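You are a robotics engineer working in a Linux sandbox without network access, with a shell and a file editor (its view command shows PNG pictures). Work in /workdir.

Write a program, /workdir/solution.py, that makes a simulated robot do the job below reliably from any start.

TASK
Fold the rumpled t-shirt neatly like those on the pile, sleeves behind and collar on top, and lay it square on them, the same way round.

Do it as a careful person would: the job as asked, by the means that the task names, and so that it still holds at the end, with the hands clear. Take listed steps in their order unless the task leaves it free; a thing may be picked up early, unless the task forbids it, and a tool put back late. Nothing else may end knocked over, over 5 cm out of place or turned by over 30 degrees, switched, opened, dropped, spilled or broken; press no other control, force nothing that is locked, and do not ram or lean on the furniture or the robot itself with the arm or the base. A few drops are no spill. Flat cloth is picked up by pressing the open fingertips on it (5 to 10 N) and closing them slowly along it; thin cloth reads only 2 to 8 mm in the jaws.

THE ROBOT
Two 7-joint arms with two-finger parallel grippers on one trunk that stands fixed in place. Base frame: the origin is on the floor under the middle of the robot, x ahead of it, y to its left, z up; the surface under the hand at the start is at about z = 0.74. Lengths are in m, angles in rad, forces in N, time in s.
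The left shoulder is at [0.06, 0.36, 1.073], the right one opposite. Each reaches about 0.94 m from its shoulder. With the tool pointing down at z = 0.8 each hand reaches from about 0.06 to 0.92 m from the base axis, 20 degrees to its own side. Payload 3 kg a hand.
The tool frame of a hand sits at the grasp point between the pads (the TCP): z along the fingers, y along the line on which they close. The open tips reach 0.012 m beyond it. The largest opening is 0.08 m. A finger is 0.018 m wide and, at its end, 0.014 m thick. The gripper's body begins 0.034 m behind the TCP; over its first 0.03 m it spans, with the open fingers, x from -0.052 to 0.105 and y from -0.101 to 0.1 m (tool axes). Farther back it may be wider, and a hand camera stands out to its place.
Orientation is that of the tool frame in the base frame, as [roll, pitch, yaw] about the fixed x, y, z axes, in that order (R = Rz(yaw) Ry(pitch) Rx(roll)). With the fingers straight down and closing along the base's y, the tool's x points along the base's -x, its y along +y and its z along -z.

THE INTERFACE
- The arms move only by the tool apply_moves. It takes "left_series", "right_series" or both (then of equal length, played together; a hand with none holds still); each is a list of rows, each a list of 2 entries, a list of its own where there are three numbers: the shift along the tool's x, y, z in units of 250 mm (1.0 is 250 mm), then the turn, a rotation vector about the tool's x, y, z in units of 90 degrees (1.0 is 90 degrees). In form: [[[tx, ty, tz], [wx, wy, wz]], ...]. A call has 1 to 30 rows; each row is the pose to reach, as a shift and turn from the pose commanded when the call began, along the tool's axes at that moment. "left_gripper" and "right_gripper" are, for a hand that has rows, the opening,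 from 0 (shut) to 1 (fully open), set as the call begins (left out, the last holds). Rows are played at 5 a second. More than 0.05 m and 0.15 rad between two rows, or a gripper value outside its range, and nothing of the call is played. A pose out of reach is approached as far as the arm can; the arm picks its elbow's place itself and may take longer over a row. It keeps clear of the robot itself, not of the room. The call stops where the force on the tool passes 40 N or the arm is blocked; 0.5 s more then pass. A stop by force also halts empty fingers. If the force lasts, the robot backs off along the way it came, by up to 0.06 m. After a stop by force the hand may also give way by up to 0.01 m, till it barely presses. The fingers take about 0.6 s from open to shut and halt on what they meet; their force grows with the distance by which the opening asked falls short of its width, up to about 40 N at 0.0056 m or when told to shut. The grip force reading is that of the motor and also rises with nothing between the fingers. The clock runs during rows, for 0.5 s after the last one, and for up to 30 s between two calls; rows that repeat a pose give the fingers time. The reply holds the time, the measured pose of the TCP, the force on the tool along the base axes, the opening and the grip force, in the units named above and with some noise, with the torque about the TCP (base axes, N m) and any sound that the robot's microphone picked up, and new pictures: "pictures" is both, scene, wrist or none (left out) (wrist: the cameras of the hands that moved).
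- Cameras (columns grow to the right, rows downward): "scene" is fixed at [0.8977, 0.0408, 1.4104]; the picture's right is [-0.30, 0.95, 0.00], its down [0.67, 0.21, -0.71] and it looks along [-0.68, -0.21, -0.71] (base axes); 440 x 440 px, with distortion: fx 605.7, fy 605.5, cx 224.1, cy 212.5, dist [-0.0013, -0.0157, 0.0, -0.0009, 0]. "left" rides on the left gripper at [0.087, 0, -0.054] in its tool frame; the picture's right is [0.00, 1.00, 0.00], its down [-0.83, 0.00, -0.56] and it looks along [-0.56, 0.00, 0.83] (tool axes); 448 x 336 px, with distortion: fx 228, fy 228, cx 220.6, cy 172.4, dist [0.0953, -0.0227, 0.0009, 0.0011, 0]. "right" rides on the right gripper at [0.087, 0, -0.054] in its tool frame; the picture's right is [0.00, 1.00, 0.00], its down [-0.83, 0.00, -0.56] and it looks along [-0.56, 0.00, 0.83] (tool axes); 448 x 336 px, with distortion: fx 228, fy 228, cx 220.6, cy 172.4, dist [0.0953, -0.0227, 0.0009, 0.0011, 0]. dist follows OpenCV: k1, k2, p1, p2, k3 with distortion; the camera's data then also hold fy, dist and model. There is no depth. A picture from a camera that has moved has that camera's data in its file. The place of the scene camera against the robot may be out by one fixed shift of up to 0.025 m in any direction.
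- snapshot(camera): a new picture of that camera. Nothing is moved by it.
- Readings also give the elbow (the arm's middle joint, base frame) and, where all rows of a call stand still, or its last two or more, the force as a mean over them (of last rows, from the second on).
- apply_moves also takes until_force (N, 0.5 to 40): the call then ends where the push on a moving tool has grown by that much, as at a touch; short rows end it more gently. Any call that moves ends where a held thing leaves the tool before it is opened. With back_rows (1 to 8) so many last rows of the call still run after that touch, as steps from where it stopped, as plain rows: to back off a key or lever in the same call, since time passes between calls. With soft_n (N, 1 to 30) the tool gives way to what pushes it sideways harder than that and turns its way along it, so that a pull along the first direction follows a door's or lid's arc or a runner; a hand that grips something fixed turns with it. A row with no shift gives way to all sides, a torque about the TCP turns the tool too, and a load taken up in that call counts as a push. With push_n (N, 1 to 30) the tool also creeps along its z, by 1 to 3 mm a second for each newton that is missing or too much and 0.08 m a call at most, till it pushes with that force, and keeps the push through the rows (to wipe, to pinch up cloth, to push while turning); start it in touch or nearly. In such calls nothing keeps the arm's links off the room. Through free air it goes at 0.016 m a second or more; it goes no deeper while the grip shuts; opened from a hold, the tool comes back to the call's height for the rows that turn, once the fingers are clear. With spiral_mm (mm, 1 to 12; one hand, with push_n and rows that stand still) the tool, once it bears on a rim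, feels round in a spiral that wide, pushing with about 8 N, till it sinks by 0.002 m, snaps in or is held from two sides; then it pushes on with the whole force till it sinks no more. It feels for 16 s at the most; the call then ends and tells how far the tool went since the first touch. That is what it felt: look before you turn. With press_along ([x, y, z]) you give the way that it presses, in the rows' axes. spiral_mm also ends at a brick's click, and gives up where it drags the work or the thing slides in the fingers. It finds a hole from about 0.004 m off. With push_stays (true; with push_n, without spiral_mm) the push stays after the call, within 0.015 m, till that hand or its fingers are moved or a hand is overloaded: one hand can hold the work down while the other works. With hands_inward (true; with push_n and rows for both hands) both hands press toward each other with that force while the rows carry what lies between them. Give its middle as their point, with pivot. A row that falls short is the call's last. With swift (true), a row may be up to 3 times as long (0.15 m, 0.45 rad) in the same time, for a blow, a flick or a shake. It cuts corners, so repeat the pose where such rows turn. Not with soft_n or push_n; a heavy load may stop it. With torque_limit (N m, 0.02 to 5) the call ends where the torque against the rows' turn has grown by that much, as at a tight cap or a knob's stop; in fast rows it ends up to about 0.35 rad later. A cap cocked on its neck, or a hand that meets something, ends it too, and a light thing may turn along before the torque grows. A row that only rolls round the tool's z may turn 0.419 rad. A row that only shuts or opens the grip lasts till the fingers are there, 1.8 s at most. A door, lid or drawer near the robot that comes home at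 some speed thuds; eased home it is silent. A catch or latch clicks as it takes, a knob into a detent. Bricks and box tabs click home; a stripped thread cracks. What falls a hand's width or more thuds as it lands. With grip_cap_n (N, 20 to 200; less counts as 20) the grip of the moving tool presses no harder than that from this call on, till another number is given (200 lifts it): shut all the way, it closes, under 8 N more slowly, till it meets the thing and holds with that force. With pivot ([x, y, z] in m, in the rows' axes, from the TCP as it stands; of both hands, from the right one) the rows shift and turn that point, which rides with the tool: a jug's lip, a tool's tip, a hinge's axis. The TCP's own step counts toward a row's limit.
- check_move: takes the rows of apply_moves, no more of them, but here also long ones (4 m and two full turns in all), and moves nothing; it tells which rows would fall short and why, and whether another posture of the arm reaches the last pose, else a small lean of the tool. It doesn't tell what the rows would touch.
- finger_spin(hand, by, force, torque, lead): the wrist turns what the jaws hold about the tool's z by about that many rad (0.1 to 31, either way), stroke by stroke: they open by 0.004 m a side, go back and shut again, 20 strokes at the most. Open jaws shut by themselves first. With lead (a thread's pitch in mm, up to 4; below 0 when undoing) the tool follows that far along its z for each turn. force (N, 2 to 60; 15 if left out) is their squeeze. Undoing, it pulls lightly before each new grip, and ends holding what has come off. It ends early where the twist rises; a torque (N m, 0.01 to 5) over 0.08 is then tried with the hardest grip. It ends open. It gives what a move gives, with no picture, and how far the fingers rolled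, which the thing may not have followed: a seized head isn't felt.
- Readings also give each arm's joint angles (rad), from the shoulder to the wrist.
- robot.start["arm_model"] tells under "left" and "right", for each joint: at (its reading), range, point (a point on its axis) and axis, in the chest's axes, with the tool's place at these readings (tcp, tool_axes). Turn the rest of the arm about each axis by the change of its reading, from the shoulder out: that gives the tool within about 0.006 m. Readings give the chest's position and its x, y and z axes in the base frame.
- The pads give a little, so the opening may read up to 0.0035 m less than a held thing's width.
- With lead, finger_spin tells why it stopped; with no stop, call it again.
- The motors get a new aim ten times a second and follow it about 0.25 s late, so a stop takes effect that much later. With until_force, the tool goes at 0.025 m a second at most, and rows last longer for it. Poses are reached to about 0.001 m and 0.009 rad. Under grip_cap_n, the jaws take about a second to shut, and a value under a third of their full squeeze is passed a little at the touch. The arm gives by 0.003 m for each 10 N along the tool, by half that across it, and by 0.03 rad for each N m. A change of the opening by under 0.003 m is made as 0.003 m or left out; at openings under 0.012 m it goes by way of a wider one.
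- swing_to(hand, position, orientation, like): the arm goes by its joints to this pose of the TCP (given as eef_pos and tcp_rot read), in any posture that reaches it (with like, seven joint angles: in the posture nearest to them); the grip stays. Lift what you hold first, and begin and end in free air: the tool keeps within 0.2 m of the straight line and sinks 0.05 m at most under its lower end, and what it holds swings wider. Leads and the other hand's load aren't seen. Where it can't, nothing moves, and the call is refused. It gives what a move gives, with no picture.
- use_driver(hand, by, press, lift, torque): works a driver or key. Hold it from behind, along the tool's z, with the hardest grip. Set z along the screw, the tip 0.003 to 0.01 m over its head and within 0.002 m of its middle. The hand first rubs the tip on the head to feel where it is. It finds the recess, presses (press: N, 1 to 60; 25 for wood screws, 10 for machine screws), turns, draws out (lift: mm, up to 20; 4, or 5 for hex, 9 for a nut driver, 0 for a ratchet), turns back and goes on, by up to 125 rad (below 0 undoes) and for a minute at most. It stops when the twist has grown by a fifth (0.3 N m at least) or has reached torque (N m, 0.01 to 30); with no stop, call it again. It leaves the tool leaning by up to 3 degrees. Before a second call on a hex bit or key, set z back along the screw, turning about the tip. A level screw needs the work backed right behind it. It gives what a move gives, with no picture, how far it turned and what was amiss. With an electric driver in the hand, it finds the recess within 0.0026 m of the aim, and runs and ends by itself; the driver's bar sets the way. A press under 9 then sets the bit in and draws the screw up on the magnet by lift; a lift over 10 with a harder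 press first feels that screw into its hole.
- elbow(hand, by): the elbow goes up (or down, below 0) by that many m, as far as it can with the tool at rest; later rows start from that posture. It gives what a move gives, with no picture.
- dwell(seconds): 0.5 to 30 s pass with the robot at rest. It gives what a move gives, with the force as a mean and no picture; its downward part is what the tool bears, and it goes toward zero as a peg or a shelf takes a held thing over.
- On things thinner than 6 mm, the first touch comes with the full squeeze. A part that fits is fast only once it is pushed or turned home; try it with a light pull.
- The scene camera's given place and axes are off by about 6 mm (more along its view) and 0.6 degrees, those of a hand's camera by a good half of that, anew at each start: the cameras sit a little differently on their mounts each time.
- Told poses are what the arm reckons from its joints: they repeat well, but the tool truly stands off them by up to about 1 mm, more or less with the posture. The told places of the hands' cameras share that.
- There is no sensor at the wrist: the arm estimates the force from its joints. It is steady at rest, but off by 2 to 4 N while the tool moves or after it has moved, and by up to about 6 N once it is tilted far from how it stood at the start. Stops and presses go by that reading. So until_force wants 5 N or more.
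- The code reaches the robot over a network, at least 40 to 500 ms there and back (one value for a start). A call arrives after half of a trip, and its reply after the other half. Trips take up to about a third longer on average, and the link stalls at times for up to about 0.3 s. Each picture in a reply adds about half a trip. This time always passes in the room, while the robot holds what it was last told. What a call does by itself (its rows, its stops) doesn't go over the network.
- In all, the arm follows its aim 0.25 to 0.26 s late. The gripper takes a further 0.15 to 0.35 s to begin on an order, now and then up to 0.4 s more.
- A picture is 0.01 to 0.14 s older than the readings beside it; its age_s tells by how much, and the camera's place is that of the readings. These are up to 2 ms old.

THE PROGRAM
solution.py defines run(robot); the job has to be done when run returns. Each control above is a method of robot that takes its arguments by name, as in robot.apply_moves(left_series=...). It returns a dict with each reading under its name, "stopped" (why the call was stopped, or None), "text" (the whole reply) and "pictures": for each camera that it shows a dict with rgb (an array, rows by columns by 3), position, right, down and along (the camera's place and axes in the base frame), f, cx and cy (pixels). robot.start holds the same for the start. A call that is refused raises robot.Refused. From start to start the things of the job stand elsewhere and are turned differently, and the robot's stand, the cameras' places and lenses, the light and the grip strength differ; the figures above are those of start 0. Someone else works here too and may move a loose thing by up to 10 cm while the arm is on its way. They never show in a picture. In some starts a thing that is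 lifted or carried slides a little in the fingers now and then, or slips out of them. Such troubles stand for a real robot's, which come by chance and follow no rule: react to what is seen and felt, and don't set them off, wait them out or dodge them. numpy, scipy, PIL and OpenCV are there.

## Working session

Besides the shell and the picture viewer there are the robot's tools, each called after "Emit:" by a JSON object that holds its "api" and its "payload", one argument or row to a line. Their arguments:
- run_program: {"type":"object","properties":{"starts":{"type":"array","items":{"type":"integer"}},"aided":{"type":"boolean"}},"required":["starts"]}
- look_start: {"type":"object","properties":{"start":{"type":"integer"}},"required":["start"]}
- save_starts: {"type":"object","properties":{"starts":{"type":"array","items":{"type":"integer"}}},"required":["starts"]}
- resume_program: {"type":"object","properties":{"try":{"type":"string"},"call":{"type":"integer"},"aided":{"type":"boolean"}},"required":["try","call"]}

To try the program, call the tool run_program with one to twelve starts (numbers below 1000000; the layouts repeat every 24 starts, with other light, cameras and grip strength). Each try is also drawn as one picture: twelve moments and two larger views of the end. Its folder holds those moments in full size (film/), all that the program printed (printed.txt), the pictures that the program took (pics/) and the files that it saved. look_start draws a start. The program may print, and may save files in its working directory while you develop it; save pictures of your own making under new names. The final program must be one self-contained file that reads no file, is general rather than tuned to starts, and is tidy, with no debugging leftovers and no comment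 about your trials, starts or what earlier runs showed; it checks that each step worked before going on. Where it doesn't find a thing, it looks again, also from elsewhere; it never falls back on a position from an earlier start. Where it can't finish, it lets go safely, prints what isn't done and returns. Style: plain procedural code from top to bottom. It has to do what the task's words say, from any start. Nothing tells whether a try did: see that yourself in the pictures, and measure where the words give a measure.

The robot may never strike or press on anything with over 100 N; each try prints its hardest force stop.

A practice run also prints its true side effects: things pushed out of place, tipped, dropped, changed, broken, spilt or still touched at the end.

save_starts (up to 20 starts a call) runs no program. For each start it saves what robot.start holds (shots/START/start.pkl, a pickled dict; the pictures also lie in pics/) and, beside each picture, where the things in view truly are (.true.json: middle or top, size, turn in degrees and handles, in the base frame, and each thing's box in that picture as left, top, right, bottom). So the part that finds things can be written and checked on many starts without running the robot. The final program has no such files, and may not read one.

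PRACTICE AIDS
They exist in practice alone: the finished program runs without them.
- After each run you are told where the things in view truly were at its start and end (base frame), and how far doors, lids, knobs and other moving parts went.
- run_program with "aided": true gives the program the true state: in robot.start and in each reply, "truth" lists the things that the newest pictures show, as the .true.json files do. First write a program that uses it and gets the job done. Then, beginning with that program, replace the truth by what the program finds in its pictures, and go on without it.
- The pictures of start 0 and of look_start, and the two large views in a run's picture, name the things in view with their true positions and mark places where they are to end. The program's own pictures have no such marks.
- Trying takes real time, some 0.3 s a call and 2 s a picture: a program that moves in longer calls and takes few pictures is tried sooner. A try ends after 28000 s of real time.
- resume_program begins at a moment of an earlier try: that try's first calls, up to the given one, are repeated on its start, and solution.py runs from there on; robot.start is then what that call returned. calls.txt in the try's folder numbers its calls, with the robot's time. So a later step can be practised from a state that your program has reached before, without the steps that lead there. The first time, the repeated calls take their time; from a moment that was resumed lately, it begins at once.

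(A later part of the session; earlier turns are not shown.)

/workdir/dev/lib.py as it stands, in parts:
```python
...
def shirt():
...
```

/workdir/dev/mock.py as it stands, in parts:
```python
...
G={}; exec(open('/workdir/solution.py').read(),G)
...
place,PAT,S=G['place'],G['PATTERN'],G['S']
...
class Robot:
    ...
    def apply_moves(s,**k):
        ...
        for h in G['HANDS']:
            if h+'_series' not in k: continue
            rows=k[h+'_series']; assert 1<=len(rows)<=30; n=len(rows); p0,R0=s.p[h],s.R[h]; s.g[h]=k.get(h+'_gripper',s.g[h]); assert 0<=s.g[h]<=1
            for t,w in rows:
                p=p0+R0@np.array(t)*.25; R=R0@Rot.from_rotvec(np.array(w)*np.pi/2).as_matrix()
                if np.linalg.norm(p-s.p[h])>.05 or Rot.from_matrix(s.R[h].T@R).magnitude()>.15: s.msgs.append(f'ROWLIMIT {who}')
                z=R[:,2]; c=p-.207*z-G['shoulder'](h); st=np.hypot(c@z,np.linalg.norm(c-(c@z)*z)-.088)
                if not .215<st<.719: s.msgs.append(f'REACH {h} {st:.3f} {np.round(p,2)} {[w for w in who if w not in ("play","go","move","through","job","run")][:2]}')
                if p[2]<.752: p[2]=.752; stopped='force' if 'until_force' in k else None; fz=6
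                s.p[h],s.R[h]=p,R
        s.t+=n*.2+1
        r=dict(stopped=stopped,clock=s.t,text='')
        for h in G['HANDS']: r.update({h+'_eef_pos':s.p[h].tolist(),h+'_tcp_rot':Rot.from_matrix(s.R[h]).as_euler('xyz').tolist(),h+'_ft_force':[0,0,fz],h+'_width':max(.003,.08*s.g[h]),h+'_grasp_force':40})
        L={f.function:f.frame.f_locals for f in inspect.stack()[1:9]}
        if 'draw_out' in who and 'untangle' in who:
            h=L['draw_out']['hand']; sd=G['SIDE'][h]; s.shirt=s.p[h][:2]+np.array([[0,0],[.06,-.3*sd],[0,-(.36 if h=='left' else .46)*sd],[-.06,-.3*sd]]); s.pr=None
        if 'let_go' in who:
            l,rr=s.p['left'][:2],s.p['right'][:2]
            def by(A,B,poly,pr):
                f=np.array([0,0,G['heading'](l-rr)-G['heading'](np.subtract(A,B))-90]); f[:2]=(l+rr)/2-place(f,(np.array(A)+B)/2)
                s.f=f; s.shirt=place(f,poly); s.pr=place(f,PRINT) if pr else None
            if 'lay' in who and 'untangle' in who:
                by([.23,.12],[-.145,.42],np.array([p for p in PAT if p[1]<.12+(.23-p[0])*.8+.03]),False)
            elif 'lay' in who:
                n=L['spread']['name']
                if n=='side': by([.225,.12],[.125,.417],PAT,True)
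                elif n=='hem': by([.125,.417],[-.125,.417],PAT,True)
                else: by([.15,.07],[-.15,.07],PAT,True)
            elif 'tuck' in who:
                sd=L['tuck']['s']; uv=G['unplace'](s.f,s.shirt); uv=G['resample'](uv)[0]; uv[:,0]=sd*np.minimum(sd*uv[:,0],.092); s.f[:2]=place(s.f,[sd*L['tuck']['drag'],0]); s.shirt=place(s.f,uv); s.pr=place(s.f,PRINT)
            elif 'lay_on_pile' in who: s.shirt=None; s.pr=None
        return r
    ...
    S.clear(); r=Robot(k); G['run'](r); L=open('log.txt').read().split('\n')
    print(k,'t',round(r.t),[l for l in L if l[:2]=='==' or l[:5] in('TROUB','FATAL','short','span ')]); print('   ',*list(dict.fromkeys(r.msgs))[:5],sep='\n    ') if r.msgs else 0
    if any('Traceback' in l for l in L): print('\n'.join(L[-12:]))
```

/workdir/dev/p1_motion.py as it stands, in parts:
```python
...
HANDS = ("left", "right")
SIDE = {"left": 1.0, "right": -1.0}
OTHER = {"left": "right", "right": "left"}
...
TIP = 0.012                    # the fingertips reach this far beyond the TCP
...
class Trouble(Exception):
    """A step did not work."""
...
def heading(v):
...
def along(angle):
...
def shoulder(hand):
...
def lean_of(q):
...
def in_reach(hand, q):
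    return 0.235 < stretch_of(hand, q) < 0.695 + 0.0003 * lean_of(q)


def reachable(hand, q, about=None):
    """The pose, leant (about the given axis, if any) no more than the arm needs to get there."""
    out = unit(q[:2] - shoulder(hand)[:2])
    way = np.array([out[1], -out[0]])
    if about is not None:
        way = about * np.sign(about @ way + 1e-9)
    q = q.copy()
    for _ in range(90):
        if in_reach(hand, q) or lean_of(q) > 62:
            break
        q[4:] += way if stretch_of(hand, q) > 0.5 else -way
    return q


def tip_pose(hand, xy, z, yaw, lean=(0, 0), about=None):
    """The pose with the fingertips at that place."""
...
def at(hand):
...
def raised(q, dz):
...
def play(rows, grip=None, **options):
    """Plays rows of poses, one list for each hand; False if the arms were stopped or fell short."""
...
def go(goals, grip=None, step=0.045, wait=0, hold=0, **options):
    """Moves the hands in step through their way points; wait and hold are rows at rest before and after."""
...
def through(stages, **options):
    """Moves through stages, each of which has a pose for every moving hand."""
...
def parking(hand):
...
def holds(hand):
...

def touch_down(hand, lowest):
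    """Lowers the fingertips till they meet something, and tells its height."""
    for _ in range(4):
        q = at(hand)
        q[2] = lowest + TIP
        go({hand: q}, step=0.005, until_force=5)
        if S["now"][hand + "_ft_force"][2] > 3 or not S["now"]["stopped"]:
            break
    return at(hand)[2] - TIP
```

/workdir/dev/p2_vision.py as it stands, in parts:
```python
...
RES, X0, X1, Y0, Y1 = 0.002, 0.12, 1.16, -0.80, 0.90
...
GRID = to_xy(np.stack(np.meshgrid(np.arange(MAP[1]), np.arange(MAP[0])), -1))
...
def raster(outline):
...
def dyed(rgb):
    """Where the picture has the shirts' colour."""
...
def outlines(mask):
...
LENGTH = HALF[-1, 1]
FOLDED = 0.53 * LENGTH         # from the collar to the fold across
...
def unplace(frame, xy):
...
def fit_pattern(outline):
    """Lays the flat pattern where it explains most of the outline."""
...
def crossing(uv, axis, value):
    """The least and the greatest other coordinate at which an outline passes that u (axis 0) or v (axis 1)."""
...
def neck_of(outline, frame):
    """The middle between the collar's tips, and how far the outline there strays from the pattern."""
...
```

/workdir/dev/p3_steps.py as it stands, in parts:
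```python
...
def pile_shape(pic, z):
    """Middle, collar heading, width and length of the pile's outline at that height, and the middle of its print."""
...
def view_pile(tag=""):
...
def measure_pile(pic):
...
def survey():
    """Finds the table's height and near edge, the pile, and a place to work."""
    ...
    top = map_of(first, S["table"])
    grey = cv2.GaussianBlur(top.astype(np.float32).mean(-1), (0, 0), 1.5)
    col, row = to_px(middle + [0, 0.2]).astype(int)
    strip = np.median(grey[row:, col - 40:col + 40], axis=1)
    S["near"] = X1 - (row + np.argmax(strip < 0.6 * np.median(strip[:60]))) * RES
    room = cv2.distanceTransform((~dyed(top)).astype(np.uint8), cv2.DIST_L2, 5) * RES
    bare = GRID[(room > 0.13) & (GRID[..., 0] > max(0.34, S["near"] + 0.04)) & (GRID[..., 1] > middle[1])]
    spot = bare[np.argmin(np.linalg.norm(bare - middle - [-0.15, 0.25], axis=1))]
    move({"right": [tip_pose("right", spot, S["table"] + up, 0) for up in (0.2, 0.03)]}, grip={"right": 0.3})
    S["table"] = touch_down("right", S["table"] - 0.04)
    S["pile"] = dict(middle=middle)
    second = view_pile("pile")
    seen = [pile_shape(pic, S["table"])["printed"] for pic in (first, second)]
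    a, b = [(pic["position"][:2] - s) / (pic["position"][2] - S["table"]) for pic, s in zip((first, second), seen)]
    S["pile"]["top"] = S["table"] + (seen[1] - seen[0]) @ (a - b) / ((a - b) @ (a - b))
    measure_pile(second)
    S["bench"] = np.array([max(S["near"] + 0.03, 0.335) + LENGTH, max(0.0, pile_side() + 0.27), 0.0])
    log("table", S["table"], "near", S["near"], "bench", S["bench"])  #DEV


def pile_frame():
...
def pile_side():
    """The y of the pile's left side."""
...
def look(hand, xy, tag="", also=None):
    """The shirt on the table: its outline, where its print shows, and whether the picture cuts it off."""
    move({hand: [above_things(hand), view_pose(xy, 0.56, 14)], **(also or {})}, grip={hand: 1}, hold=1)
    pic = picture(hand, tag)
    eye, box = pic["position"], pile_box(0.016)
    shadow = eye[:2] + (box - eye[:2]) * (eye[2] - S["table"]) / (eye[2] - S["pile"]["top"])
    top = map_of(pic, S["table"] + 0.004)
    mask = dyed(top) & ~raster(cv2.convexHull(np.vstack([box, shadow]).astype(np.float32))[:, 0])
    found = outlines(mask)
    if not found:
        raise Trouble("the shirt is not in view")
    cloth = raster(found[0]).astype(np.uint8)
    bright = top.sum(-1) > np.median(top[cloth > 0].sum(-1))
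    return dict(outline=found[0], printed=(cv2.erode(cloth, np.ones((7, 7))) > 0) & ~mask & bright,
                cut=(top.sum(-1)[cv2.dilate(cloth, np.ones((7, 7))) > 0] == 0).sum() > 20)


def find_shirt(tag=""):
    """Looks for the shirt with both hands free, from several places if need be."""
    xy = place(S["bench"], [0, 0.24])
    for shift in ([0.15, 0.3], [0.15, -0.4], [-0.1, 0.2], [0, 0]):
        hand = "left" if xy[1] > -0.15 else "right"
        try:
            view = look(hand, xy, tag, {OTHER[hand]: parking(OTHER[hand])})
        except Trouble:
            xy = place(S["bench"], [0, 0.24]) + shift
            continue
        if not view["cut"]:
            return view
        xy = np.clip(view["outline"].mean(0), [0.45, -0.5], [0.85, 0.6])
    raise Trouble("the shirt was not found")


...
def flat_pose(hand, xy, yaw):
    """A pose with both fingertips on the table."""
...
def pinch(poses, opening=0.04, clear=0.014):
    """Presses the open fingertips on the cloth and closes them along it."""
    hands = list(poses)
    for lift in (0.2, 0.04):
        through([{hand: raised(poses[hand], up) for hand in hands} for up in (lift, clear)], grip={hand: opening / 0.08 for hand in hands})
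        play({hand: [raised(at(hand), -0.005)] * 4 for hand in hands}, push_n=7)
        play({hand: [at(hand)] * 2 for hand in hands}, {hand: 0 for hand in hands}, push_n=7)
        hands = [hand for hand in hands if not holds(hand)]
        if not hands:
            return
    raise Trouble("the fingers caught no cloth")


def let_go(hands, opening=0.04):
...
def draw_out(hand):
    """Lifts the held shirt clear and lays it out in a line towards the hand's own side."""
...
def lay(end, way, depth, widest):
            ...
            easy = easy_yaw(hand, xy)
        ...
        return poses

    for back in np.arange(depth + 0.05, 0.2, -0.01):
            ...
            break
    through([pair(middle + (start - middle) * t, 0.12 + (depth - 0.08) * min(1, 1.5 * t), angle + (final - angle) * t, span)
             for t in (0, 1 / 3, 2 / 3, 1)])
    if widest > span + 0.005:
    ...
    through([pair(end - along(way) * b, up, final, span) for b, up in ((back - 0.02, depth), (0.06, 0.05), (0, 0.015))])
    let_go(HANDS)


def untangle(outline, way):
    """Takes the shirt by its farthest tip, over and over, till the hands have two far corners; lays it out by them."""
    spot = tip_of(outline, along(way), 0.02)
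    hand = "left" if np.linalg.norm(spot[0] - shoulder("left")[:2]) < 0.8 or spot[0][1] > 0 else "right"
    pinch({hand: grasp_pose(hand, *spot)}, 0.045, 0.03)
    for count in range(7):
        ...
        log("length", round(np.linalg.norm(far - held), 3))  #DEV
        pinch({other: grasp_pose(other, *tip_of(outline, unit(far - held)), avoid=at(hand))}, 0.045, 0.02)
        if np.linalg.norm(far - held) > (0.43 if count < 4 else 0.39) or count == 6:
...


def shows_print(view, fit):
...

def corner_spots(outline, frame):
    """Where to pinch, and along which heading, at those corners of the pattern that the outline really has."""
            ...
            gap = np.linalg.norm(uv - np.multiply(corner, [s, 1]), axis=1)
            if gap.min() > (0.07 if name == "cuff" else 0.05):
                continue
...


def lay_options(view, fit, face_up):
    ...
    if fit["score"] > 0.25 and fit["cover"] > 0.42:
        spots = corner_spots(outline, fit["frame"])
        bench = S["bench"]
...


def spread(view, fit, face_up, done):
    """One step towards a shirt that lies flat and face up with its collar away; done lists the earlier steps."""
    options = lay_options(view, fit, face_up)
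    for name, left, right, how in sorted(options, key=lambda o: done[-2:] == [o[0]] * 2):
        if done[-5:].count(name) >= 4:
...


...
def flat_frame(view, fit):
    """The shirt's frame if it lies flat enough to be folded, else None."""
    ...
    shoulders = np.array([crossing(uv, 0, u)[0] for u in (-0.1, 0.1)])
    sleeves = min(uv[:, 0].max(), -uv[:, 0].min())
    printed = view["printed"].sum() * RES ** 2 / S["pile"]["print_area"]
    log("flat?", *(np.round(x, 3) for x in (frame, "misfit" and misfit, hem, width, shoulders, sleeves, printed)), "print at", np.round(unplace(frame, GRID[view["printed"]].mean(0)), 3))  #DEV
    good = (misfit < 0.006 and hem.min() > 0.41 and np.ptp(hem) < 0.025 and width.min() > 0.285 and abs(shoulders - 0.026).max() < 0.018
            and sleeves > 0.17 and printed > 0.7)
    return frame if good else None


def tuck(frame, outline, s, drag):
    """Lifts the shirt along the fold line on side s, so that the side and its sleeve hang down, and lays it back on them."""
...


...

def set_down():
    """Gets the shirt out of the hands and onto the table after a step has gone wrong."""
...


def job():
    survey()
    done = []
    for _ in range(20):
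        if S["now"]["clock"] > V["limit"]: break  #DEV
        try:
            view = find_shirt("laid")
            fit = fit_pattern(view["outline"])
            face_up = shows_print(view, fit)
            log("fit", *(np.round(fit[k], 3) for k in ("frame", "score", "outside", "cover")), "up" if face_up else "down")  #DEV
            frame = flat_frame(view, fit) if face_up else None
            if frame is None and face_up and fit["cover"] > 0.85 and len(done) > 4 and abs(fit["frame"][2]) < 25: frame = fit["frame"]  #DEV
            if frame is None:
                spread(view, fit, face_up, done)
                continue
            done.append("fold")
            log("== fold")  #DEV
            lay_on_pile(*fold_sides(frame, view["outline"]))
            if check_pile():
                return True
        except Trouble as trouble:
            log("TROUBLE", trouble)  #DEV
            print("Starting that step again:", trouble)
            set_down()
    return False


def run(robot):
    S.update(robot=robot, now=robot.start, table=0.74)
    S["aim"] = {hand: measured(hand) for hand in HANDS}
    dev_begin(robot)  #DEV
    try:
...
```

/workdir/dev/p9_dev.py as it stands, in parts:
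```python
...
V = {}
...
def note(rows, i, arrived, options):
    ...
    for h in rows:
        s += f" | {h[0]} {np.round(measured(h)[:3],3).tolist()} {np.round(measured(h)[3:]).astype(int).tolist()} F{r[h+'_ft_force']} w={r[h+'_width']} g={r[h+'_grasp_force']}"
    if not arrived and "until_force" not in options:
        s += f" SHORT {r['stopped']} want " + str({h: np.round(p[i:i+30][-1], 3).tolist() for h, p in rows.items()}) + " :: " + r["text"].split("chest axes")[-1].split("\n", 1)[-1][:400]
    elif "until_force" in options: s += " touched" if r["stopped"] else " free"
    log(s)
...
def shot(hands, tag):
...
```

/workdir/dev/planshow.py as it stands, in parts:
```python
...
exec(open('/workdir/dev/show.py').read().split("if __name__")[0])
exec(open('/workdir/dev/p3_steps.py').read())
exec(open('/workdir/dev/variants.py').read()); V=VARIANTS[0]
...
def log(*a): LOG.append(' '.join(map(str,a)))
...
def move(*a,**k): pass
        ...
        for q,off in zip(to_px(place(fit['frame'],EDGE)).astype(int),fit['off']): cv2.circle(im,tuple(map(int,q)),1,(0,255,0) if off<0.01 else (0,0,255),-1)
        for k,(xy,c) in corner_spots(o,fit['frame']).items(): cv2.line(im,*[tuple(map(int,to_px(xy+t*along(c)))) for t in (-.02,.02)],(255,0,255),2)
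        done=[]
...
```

View /workdir/tmp/m.png

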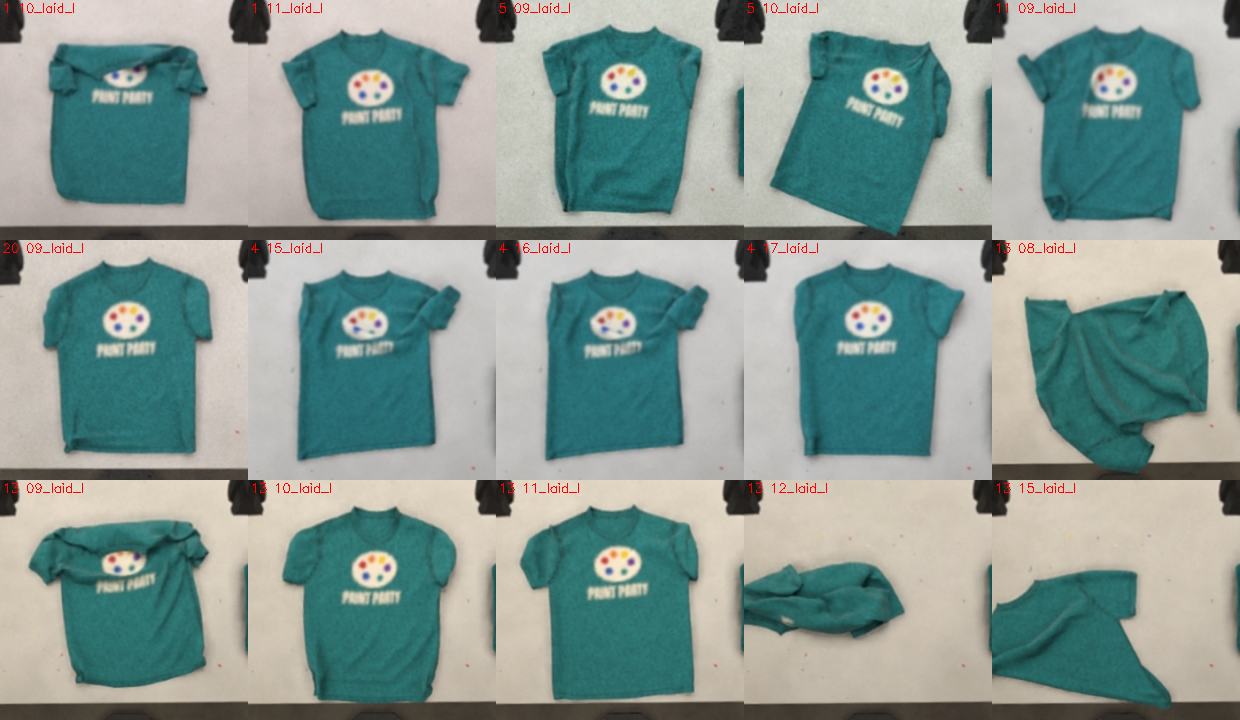

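```bash
cd /workdir; grep -B5 -A3 SHORT runs/017_start13/log.txt | cut -c1-215; sed -n '80,86p' runs/017_start13/calls.txt | cut -c1-400;  grep -B2 SHORT runs/017_start18/log.txt | cut -c1-215;  grep -B2 SHORT runs/017_start4/log.txt | cut -c1-215; grep "^#8[0-3] " runs/017_start1/log.txt | cut -c1-200
```

```text
flat? [0.813 0.038 3.445] 0.004 [0.425 0.428 0.425] [0.309 0.311 0.315] [0.029 0.023] 0.182 1.016 print at [-0.001  0.15 ]
== fold
#80 through<pinch t=253.8/1877 | l [0.768, -0.049, 0.76] [-176, 1, -18] F[0.2, -1.1, 0.2] w=0.0364 g=0.1 | r [0.412, -0.071, 0.76] [3, 0, 0] F[-1.9, 0.4, 0.1] w=0.0359 g=0.0
#81 pinch<tuck t=255.6/1889 | l [0.769, -0.049, 0.756] [-176, 1, -18] F[0.1, -1.2, 7.8] w=0.0364 g=0.1 | r [0.413, -0.071, 0.755] [3, 0, 0] F[-4.5, -2.5, 11.2] w=0.0359 g=0.0
#82 pinch<tuck t=258.2/1908 | l [0.77, -0.049, 0.756] [-176, 1, -18] F[-0.7, 0.4, 8.2] w=0.0031 g=30.0 | r [0.413, -0.071, 0.755] [3, 0, 0] F[-2.0, -0.5, 6.9] w=0.0026 g=42.1
#83 through<tuck t=261.1/1936 | l [0.764, 0.101, 0.906] [-176, 1, -18] F[1.0, -0.8, 0.1] w=0.0031 g=29.7 | r [0.401, 0.061, 0.899] [4, 0, 0] F[-2.0, -0.2, 0.4] w=0.0026 g=42.3 SHORT None want {'left': [0.775, -0.067
TROUBLE an arm fell short
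#84 set_down<job t=263.8/1953 | r [0.401, 0.061, 0.899] [3, 0, 0] F[-2.3, -0.2, 0.5] w=0.0796 g=0.1
#85 set_down<job t=267.8/1978 | r [0.358, -0.44, 1.141] [45, 0, 0] F[-1.4, -0.1, -1.9] w=0.0796 g=0.1
80 253.8 s apply_moves
81 255.6 s apply_moves
82 258.2 s apply_moves
83 261.1 s apply_moves
84 263.8 s apply_moves
85 267.8 s apply_moves
86 274.6 s apply_moves
fit [ 0.666  0.408 81.228] 0.466 0.004 0.855 down
== shoulders
#160 through<pinch t=394.4/1943 | l [0.786, 0.304, 0.962] [-120, 0, 1] F[-1.5, -1.4, 0.9] w=0.04 g=0.1 | r [0.503, 0.302, 0.958] [189, 10, -30] F[1.2, 0.6, -1.2] w=0.0395 g=0.0 SHORT None want {'left': [0.797, 0.32,
flat? [ 0.747  0.14  -0.124] 0.002 [0.393 0.401 0.413] [0.294 0.3   0.304] [0.019 0.023] 0.151 0.947 print at [0.002 0.138]
== hem
#113 through<pinch t=325.4/2532 | l [0.343, 0.268, 0.81] [7, 2, 6] F[0.8, -0.3, -1.6] w=0.04 g=0.1 | r [0.374, 0.014, 0.811] [186, 0, 0] F[0.3, -1.3, -1.3] w=0.0403 g=0.1 SHORT stopped in row 23 (left hand): the arm
#80 pic 11_laid_l
#81 through<pinch t=247.9/2008 | l [0.766, -0.053, 0.764] [-174, 2, -19] F[-1.7, 0.4, 0.0] w=0.0355 g=0.0 | r [0.408, -0.089, 0.764] [6, 0, 0] F[-0.8, 1.6, 1.0] w=0.036 g=0.0
#82 pinch<tuck t=249.4/2019 | l [0.769, -0.052, 0.757] [-174, 2, -19] F[-2.6, 1.3, 6.3] w=0.0355 g=0.1 | r [0.408, -0.09, 0.757] [6, 0, 0] F[-0.8, -0.6, 4.3] w=0.036 g=0.0
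#83 pinch<tuck t=251.9/2041 | l [0.769, -0.052, 0.757] [-174, 2, -19] F[-0.6, 1.7, 7.1] w=0.0031 g=39.8 | r [0.408, -0.09, 0.756] [6, 0, 0] F[-1.4, -1.9, 7.5] w=0.0022 g=31.1
```

```bash
cd /workdir; python3 - <<'E'
def sub(s,a,b):
    assert a in s, a
    return s.replace(a,b)
s=open('dev/p1_motion.py').read()
s=sub(s,"0.235 < stretch_of","0.245 < stretch_of")
s=sub(s,"lean_of(q) > 62","lean_of(q) > 67")
s=s[:s.index("def touch_down")]+'''def press(hands, force):
    """Lets the fingertips creep down till they bear on something."""
    for _ in range(8):
        before = {hand: at(hand)[2] for hand in hands}
        play({hand: [raised(at(hand), -0.005)] * 4 for hand in hands}, push_n=force)
        hands = [hand for hand in hands if before[hand] - at(hand)[2] > 0.002
                 and not (at(hand)[2] < S["table"] + TIP + 0.007 and S["now"][hand + "_ft_force"][2] > 2)]
        if not hands:
            return


def height_at(xy, guess):
    """Feels for the surface there."""
    move({"right": [tip_pose("right", xy, guess + up, 0) for up in (0.15, 0.018)]}, grip={"right": 0.4})
    press(["right"], 5)
    return at("right")[2] - TIP + 0.001
'''
open('dev/p1_motion.py','w').write(s)

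s=open('dev/p3_steps.py').read()
s=sub(s,'''    move({"right": [tip_pose("right", spot, S["table"] + up, 0) for up in (0.2, 0.03)]}, grip={"right": 0.3})
    S["table"] = touch_down("right", S["table"] - 0.04)
''','''    S["table"] = height_at(spot, S["table"])
''')
s=sub(s,'''    S["pile"]["top"] = S["table"] + (seen[1] - seen[0]) @ (a - b) / ((a - b) @ (a - b))
''','''    height = (seen[1] - seen[0]) @ (a - b) / ((a - b) @ (a - b))
    S["pile"]["top"] = height_at(pile_shape(second, S["table"] + height)["middle"], S["table"] + height + 0.005)
''')
s=sub(s,"0.335) + LENGTH, max(0.0, pile_side() + 0.27), 0.0])\n","0.355) + LENGTH, max(0.0, pile_side() + 0.27), 0.0])\n    S[\"shirt\"] = place(S[\"bench\"], [0, 0.24])\n")
s=sub(s,'''    found = outlines(mask)
    if not found:
        raise Trouble("the shirt is not in view")
''','''    found = outlines(mask)
    if not found:
        raise Trouble("the shirt is not in view")
''')
s=sub(s,'''    xy = place(S["bench"], [0, 0.24])
    for shift''','''    xy = S["shirt"]
    for shift''')
s=sub(s,'''        if not view["cut"]:
            return view
        xy = np.clip(view["outline"].mean(0), [0.45, -0.5], [0.85, 0.6])
    raise Trouble("the shirt was not found")''','''        xy = S["shirt"] = np.clip(view["outline"].mean(0), [0.45, -0.5], [0.85, 0.6])
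        if not view["cut"]:
            return view
    raise Trouble("the shirt was not found")''')
s=sub(s,'''        play({hand: [raised(at(hand), -0.005)] * 4 for hand in hands}, push_n=7)
''','''        press(hands, 7)
''')
s=sub(s,'''    let_go(HANDS)


def untangle''','''    let_go(HANDS)
    S["shirt"] = end - along(way) * (0.45 * depth)


def untangle''')
s=sub(s,'''    through([pair(middle + (start - middle) * t, 0.12 + (depth - 0.08) * min(1, 1.5 * t), angle + (final - angle) * t, span)
             for t in (0, 1 / 3, 2 / 3, 1)])''','''    through([pair(middle + (start - middle) * t, 0.12 + (depth - 0.08) * min(1, 1.5 * t), angle + (final - angle) * t, span)
             for t in (0, 1 / 3, 2 / 3, 1)])''')
s=sub(s,"0.045, 0.03)","0.045, 0.018)"); s=sub(s,"0.045, 0.02)","0.045)")
s=sub(s,'''def corner_spots(outline, frame):''','''def corner_spots(outline, frame, slack):''')
s=sub(s,'''(0.07 if name == "cuff" else 0.05)''','''(0.05 if name == "shoulder" else max(slack, 0.07 * (name == "cuff")))''')
s=sub(s,'''corner_spots(outline, fit["frame"])''','''corner_spots(outline, fit["frame"], 0.09 if fit["cover"] > 0.7 else 0.05)''')
s=sub(s,'''key=lambda o: done[-2:] == [o[0]] * 2)''','''key=lambda o: done[-2:] in ([o[0]] * 2, [o[0], "trouble"]))''')
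a=s.index("    sleeves = min("); b=s.index("    return frame if good else None")
s=s[:a]+'''    printed = view["printed"].sum() * RES ** 2 / S["pile"]["print_area"]
    log("flat?", *(np.round(x, 3).tolist() for x in (frame, misfit, hem, width, shoulders, printed)), "print at", np.round(unplace(frame, GRID[view["printed"]].mean(0)), 3))  #DEV
    good = (misfit < 0.007 and hem.min() > 0.408 and np.ptp(hem) < 0.028 and all(width > [0.28, 0.275, 0.25])
            and abs(shoulders - 0.026).max() < 0.018 and printed > 0.88)
'''+s[b:]
a=s.index("def tuck("); b=s.index("def set_down")
s=s[:a]+'''def fold_line(v):
    """How far from the middle the sides are folded; less at the hem, whose flaps spread when it is turned under."""
    return np.interp(v, [0.04, 0.41], V["line"])


def tuck(frame, outline, s, drag):
    """Lifts the shirt along the fold line on side s, so that the side and its sleeve hang down, and lays it back on them."""
    uv, (u0, u1) = unplace(frame, outline), s * fold_line([0, LENGTH])
    ends = place(frame, [[u0, crossing(uv, 0, u0)[0] + 0.022], [u1, crossing(uv, 0, u1)[1] - 0.02]])
    axis = heading(ends[0] - ends[1])
    far = min(HANDS, key=lambda hand: lean_of(flat_pose(hand, ends[0], axis + 180)) + 22 * (SIDE[hand] == s) * (abs(frame[1]) < 0.07)
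              + 22 * (SIDE[hand] * frame[1] < -0.07))
    pinch({far: flat_pose(far, ends[0], axis + 180), OTHER[far]: flat_pose(OTHER[far], ends[1], axis)}, 0.036, 0.012)
    out, taut = along(axis + 90 * s), 0.004 * along(axis)
    held = {hand: at(hand) + [*(taut if hand == far else -taut), 0, 0, 0, 0] for hand in HANDS}

    def path(*stages):
        return {hand: [q + [*(out * shift), up, 0, 0, 0] for shift, up in stages] for hand, q in held.items()}

    go(path((-0.03, 0.06), (-0.09, 0.125), (-0.15, 0.16)), step=0.025)
    if not all(holds(hand) and at(hand)[2] > held[hand][2] + 0.11 for hand in HANDS):
        raise Trouble("the side was not lifted")
    move(path((-0.10, 0.115), (drag / 2 - 0.05, 0.06), (drag - 0.024, 0.025), (drag - 0.012, 0.008)), step=0.025)
    let_go(HANDS, 0.032)


STATIONS = np.arange(0.06, 0.40, 0.03)


def sides_of(outline, frame):
    """The right and the left edge (u) at each station down the shirt."""
    uv = unplace(frame, outline)
    return np.array([crossing(uv, 1, v) for v in STATIONS]).T


def moved(frame, offsets, share=1.0):
    """The frame laid along a line that is given by its u at each station."""
    slope, offset = np.polyfit(STATIONS, offsets, 1)
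    return np.array([*place(frame, [share * offset, 0]), frame[2] - np.degrees(slope)])


def fold_sides(frame, outline):
    """Folds both sides behind; gives the strip's frame and outline."""
    tuck(frame, outline, -1, V["drag1"])
    outline = find_shirt("side")["outline"]
    frame = np.array([*neck_of(outline, frame)[0], frame[2]])
    stray = sides_of(outline, frame)[0] + fold_line(STATIONS) + 0.002
    log("edge", np.round(stray, 3).tolist(), np.round(frame, 3).tolist())  #DEV
    if np.ptp(stray) > 0.035 or abs(stray[0]) > 0.02:
        raise Trouble("the first side did not fold straight")
    frame = moved(frame, stray, 0.4)
    tuck(frame, outline, 1, V["drag2"])
    view = find_shirt("side")
    outline = view["outline"]
    neck, misfit = neck_of(outline, frame)
    frame = np.array([*neck, frame[2]])
    frame = moved(frame, sides_of(outline, frame).mean(0))
    edges, uv, off_centre = sides_of(outline, frame), unplace(frame, outline), unplace(frame, neck)[0]
    log("strip", np.round(frame, 3).tolist(), "neck off", round(off_centre, 3), "misfit", round(misfit, 4), "v", np.round([uv[:, 1].min(), uv[:, 1].max()], 3),  #DEV
        "print at", np.round(unplace(frame, GRID[view["printed"]].mean(0)), 3), round(view["printed"].sum() * RES ** 2 / S["pile"]["print_area"], 2), (edges * 1000).astype(int).tolist())  #DEV
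    if abs(abs(edges) - fold_line(STATIONS) - 0.002).max() > 0.02 or abs(off_centre) > 0.018 or abs(uv[:, 1].max() - LENGTH) > 0.025:
        raise Trouble("the sides did not fold straight")
    return frame, outline


def lay_on_pile(frame, outline):
    """Lifts the strip by its middle, so that it hangs in two, and lays it on the pile with the collar's half on top."""
    measure_pile(view_pile("pile"))
    fold = FOLDED - 0.004
    right, left = crossing(unplace(frame, outline), 1, fold)
    span = left - right - 0.036
    frame = np.array([*place(frame, [(left + right) / 2, 0]), frame[2]])

    def pair(frame, v, z, lean):
        leans = {"left": lean, "right": 8 * along(frame[2])}
        return {hand: tip_pose(hand, place(frame, [SIDE[hand] * span / 2, v]), z, frame[2] - 90 * SIDE[hand], leans[hand]) for hand in HANDS}

    apart = -(8 + 100 * max(0, 0.15 - span)) * along(frame[2])
    pinch(pair(frame, fold, S["table"], apart), V["mid"], 0.016)
    through([pair(frame, fold - on, S["table"] + up, apart) for on, up in ((0, 0.015), (0.10, 0.135), (0.16, 0.245), (0.12, 0.325))], step=0.025)
    pile, top = pile_frame(), S["pile"]["top"]
    outward, level = 34 * along(heading(pile[:2] - shoulder("left")[:2]) - 90), -26 * along(pile[2])
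    first = next((v for v in np.arange(0.012, 0.06, 0.002) if in_reach("left", pair(pile, v, top + 0.205, outward)["left"])), 0.06)
    last = FOLDED - 0.012 + min((first - 0.012) / 2, 0.008)
    log("first", first)  #DEV
    through([pair(pile, first + 0.004, top + 0.25, outward)], step=0.025, hold=3)
    shot(["right"], "hang")  #DEV
    path = ((first, 0.205, outward), ((first + last) / 2, 0.107, outward), (last - 0.017, 0.036, level), (last, 0.018, level))
    through([pair(pile, v, top + up, lean) for v, up, lean in path], step=0.025)
    let_go(HANDS, 0.036)


def lies_square():
    """Whether the shirt lies neatly on the pile: nothing stands out, and its print lies over that of the others."""
    pic, pile = view_pile("end"), S["pile"]
    uv = unplace(pile_frame(), pile_shape(pic, pile["top"] + 0.015)["outline"])
    printed = pile_shape(pic, pile["top"] + 0.028)
    off = np.diff(unplace(pile_frame(), [pile["printed"], printed["printed"]]), axis=0)[0]
    log("end uv", np.round(uv.min(0), 3), np.round(uv.max(0), 3), "print off", np.round(off, 3), round(printed["print_area"] / pile["print_area"], 2))  #DEV
    return (abs(uv[:, 0]).max() < 0.115 and uv[:, 1].min() > -0.022 and uv[:, 1].max() < FOLDED + 0.025
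            and abs(off[0]) < 0.02 and -0.03 < off[1] < 0.018 and printed["print_area"] > 0.85 * pile["print_area"])


def take_back():
    """Takes the shirt off the pile again."""
    move({"right": parking("right"), "left": parking("left")})
    pinch({"right": tip_pose("right", S["pile"]["middle"], S["pile"]["top"], 0)}, 0.05, 0.035)
    move({"right": raised(at("right"), 0.42)})
    draw_out("right")
    let_go(["right"])
    S["shirt"] = at("right")[:2] + [0, 0.18]


'''+s[b:]
a=s.index("def job():"); b=s.index("def run(")
s=s[:a]+'''def job():
    survey()
    done = []
    for _ in range(30):
        if S["now"]["clock"] > V["limit"]: break  #DEV
        try:
            view = find_shirt("laid")
            fit = fit_pattern(view["outline"])
            face_up = shows_print(view, fit)
            log("fit", *(np.round(fit[k], 3) for k in ("frame", "score", "outside", "cover")), "up" if face_up else "down")  #DEV
            frame = flat_frame(view, fit) if face_up else None
            if frame is None:
                spread(view, fit, face_up, done)
                continue
            done.append("fold")
            log("== fold")  #DEV
            lay_on_pile(*fold_sides(frame, view["outline"]))
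            if lies_square():
                return True
            log("== rejected")  #DEV
            if not V.get("redo"): return False  #DEV
            take_back()
        except Trouble as trouble:
            log("TROUBLE", trouble)  #DEV
            print("Trying again:", trouble)
            done.append("trouble")
            set_down()
    return False


'''+s[b:]
s=sub(s,'''    mask = dyed(top) & ~raster(cv2.convexHull(np.vstack([box, shadow]).astype(np.float32))[:, 0])
    found = outlines(mask)
''','''    mask = dyed(top) & ~raster(cv2.convexHull(np.vstack([box, shadow]).astype(np.float32))[:, 0])
    found = outlines(mask)
''')
open('dev/p3_steps.py','w').write(s)

s=open('dev/p9_dev.py').read()
s=sub(s,'''r["text"].split("chest axes")[-1].split("\\n", 1)[-1][:400]''','''r["text"].split("clock")[0][:400].replace("\\n", " ") + str([r[h + "_joint angles"] for h in HANDS])''')
s=sub(s,''' g={r[h+'_grasp_force']}"''',''' g={r[h+'_grasp_force']} e{np.round(r[h+'_elbow'],2).tolist()}"''')
open('dev/p9_dev.py','w').write(s)
s=open('dev/mock.py').read()
s=sub(s,"h+'_grasp_force':40}","h+'_grasp_force':40,h+'_elbow':[0,0,0],h+'_joint angles':[0]}")
s=sub(s,"if p[2]<.752: p[2]=.752; stopped='force' if 'until_force' in k else None; fz=6","floor=.815 if abs(p[:2]-s.pile).max()<.08 else .752\n                if p[2]<floor: p[2]=floor; fz=6")
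s=sub(s,"sd*uv[:,0],.092)","sd*uv[:,0],G['fold_line'](uv[:,1])+.002)")
s=sub(s,"'short','span '","'first','span '")
open('dev/mock.py','w').write(s)
s=open('dev/planshow.py').read()
s=sub(s,"corner_spots(o,fit['frame'])","corner_spots(o,fit['frame'],0.09 if fit['cover']>0.7 else 0.05)")
open('dev/planshow.py','w').write(s)
E
cat > dev/variants.py <<'E'
VARIANTS = [dict(line=[0.085, 0.072], drag1=0.02, drag2=0.005, mid=0.045, limit=380, shots=1), dict(line=[0.09, 0.074], drag1=0.02, drag2=0.012, mid=0.045, limit=380, shots=1)]
E
python3 - <<'E'
import pickle
r=pickle.load(open('/workdir/shots/0/start.pkl','rb')); print([k for k in r]); print(r['text'][:300])
E
python3 dev/build.py "0,1,3,4,5,6,11,13,14,17,18,20"; python3 dev/mock.py | grep -v "^The shirt"; python3 dev/planshow.py 017 1:7+8+9,11:7,4:7+8+9,6:7+8,14:7+8,18:7+8,17:7,3:10+11+12+13,13:15+16 5 200
```

```text
['stopped', 'text', 'clock', 'left_eef_pos', 'left_tcp_rot', 'left_ft_force', 'left_torque', 'left_width', 'left_grasp_force', 'left_joint angles', 'left_elbow', 'right_eef_pos', 'right_tcp_rot', 'right_ft_force', 'right_torque', 'right_width', 'right_grasp_force', 'right_joint angles', 'right_elbow', 'chest position', 'chest axes', 'pictures', 'arm_model']
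clock: 0.0
left_eef_pos: [0.5167, 0.145, 1.0761]
left_tcp_rot: [-3.142, 0.0, 3.14]
left_ft_force: [0.0, 0.0, 0.0]
left_torque: [0.0, 0.0, 0.0]
left_width: 0.0801
left_grasp_force: 0.0
left_joint angles: [0.346, -0.131, 0.091, 2.206, 0.014, 1.065, 0.429]
left_elbow: [0.0961, 0.3389, 1.3969]
right_eef
0 t 265 ['== untangle', 'span 0.542 back 0.37', '== side', 'span 0.332 back 0.45', '== hem', 'span 0.252 back 0.47', '== fold', 'first 0.012']
1 t 265 ['== untangle', 'span 0.542 back 0.37', '== side', 'span 0.332 back 0.45', '== hem', 'span 0.252 back 0.47', '== fold', 'first 0.046']
3 t 265 ['== untangle', 'span 0.542 back 0.37', '== side', 'span 0.332 back 0.45', '== hem', 'span 0.252 back 0.47', '== fold', 'first 0.012']
4 t 269 ['== untangle', 'span 0.542 back 0.37', '== side', 'span 0.332 back 0.45', '== hem', 'span 0.252 back 0.47', '== fold', 'first 0.012']
5 t 267 ['== untangle', 'span 0.542 back 0.37', '== side', 'span 0.332 back 0.45', '== hem', 'span 0.252 back 0.47', '== fold', 'first 0.012']
6 t 267 ['== untangle', 'span 0.542 back 0.37', '== side', 'span 0.332 back 0.42', '== hem', 'span 0.252 back 0.47', '== fold', 'first 0.012']
11 t 269 ['== untangle', 'span 0.542 back 0.37', '== side', 'span 0.332 back 0.42', '== hem', 'span 0.252 back 0.47', '== fold', 'first 0.012']
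13 t 265 ['== untangle', 'span 0.542 back 0.37', '== side', 'span 0.332 back 0.45', '== hem', 'span 0.252 back 0.47', '== fold', 'first 0.012']
14 t 265 ['== untangle', 'span 0.542 back 0.37', '== side', 'span 0.332 back 0.45', '== hem', 'span 0.252 back 0.47', '== fold', 'first 0.012']
17 t 265 ['== untangle', 'span 0.542 back 0.37', '== side', 'span 0.332 back 0.45', '== hem', 'span 0.252 back 0.47', '== fold', 'first 0.012']
18 t 267 ['== untangle', 'span 0.542 back 0.37', '== side', 'span 0.332 back 0.4', '== hem', 'span 0.252 back 0.47', '== fold', 'first 0.041999999999999996']
```

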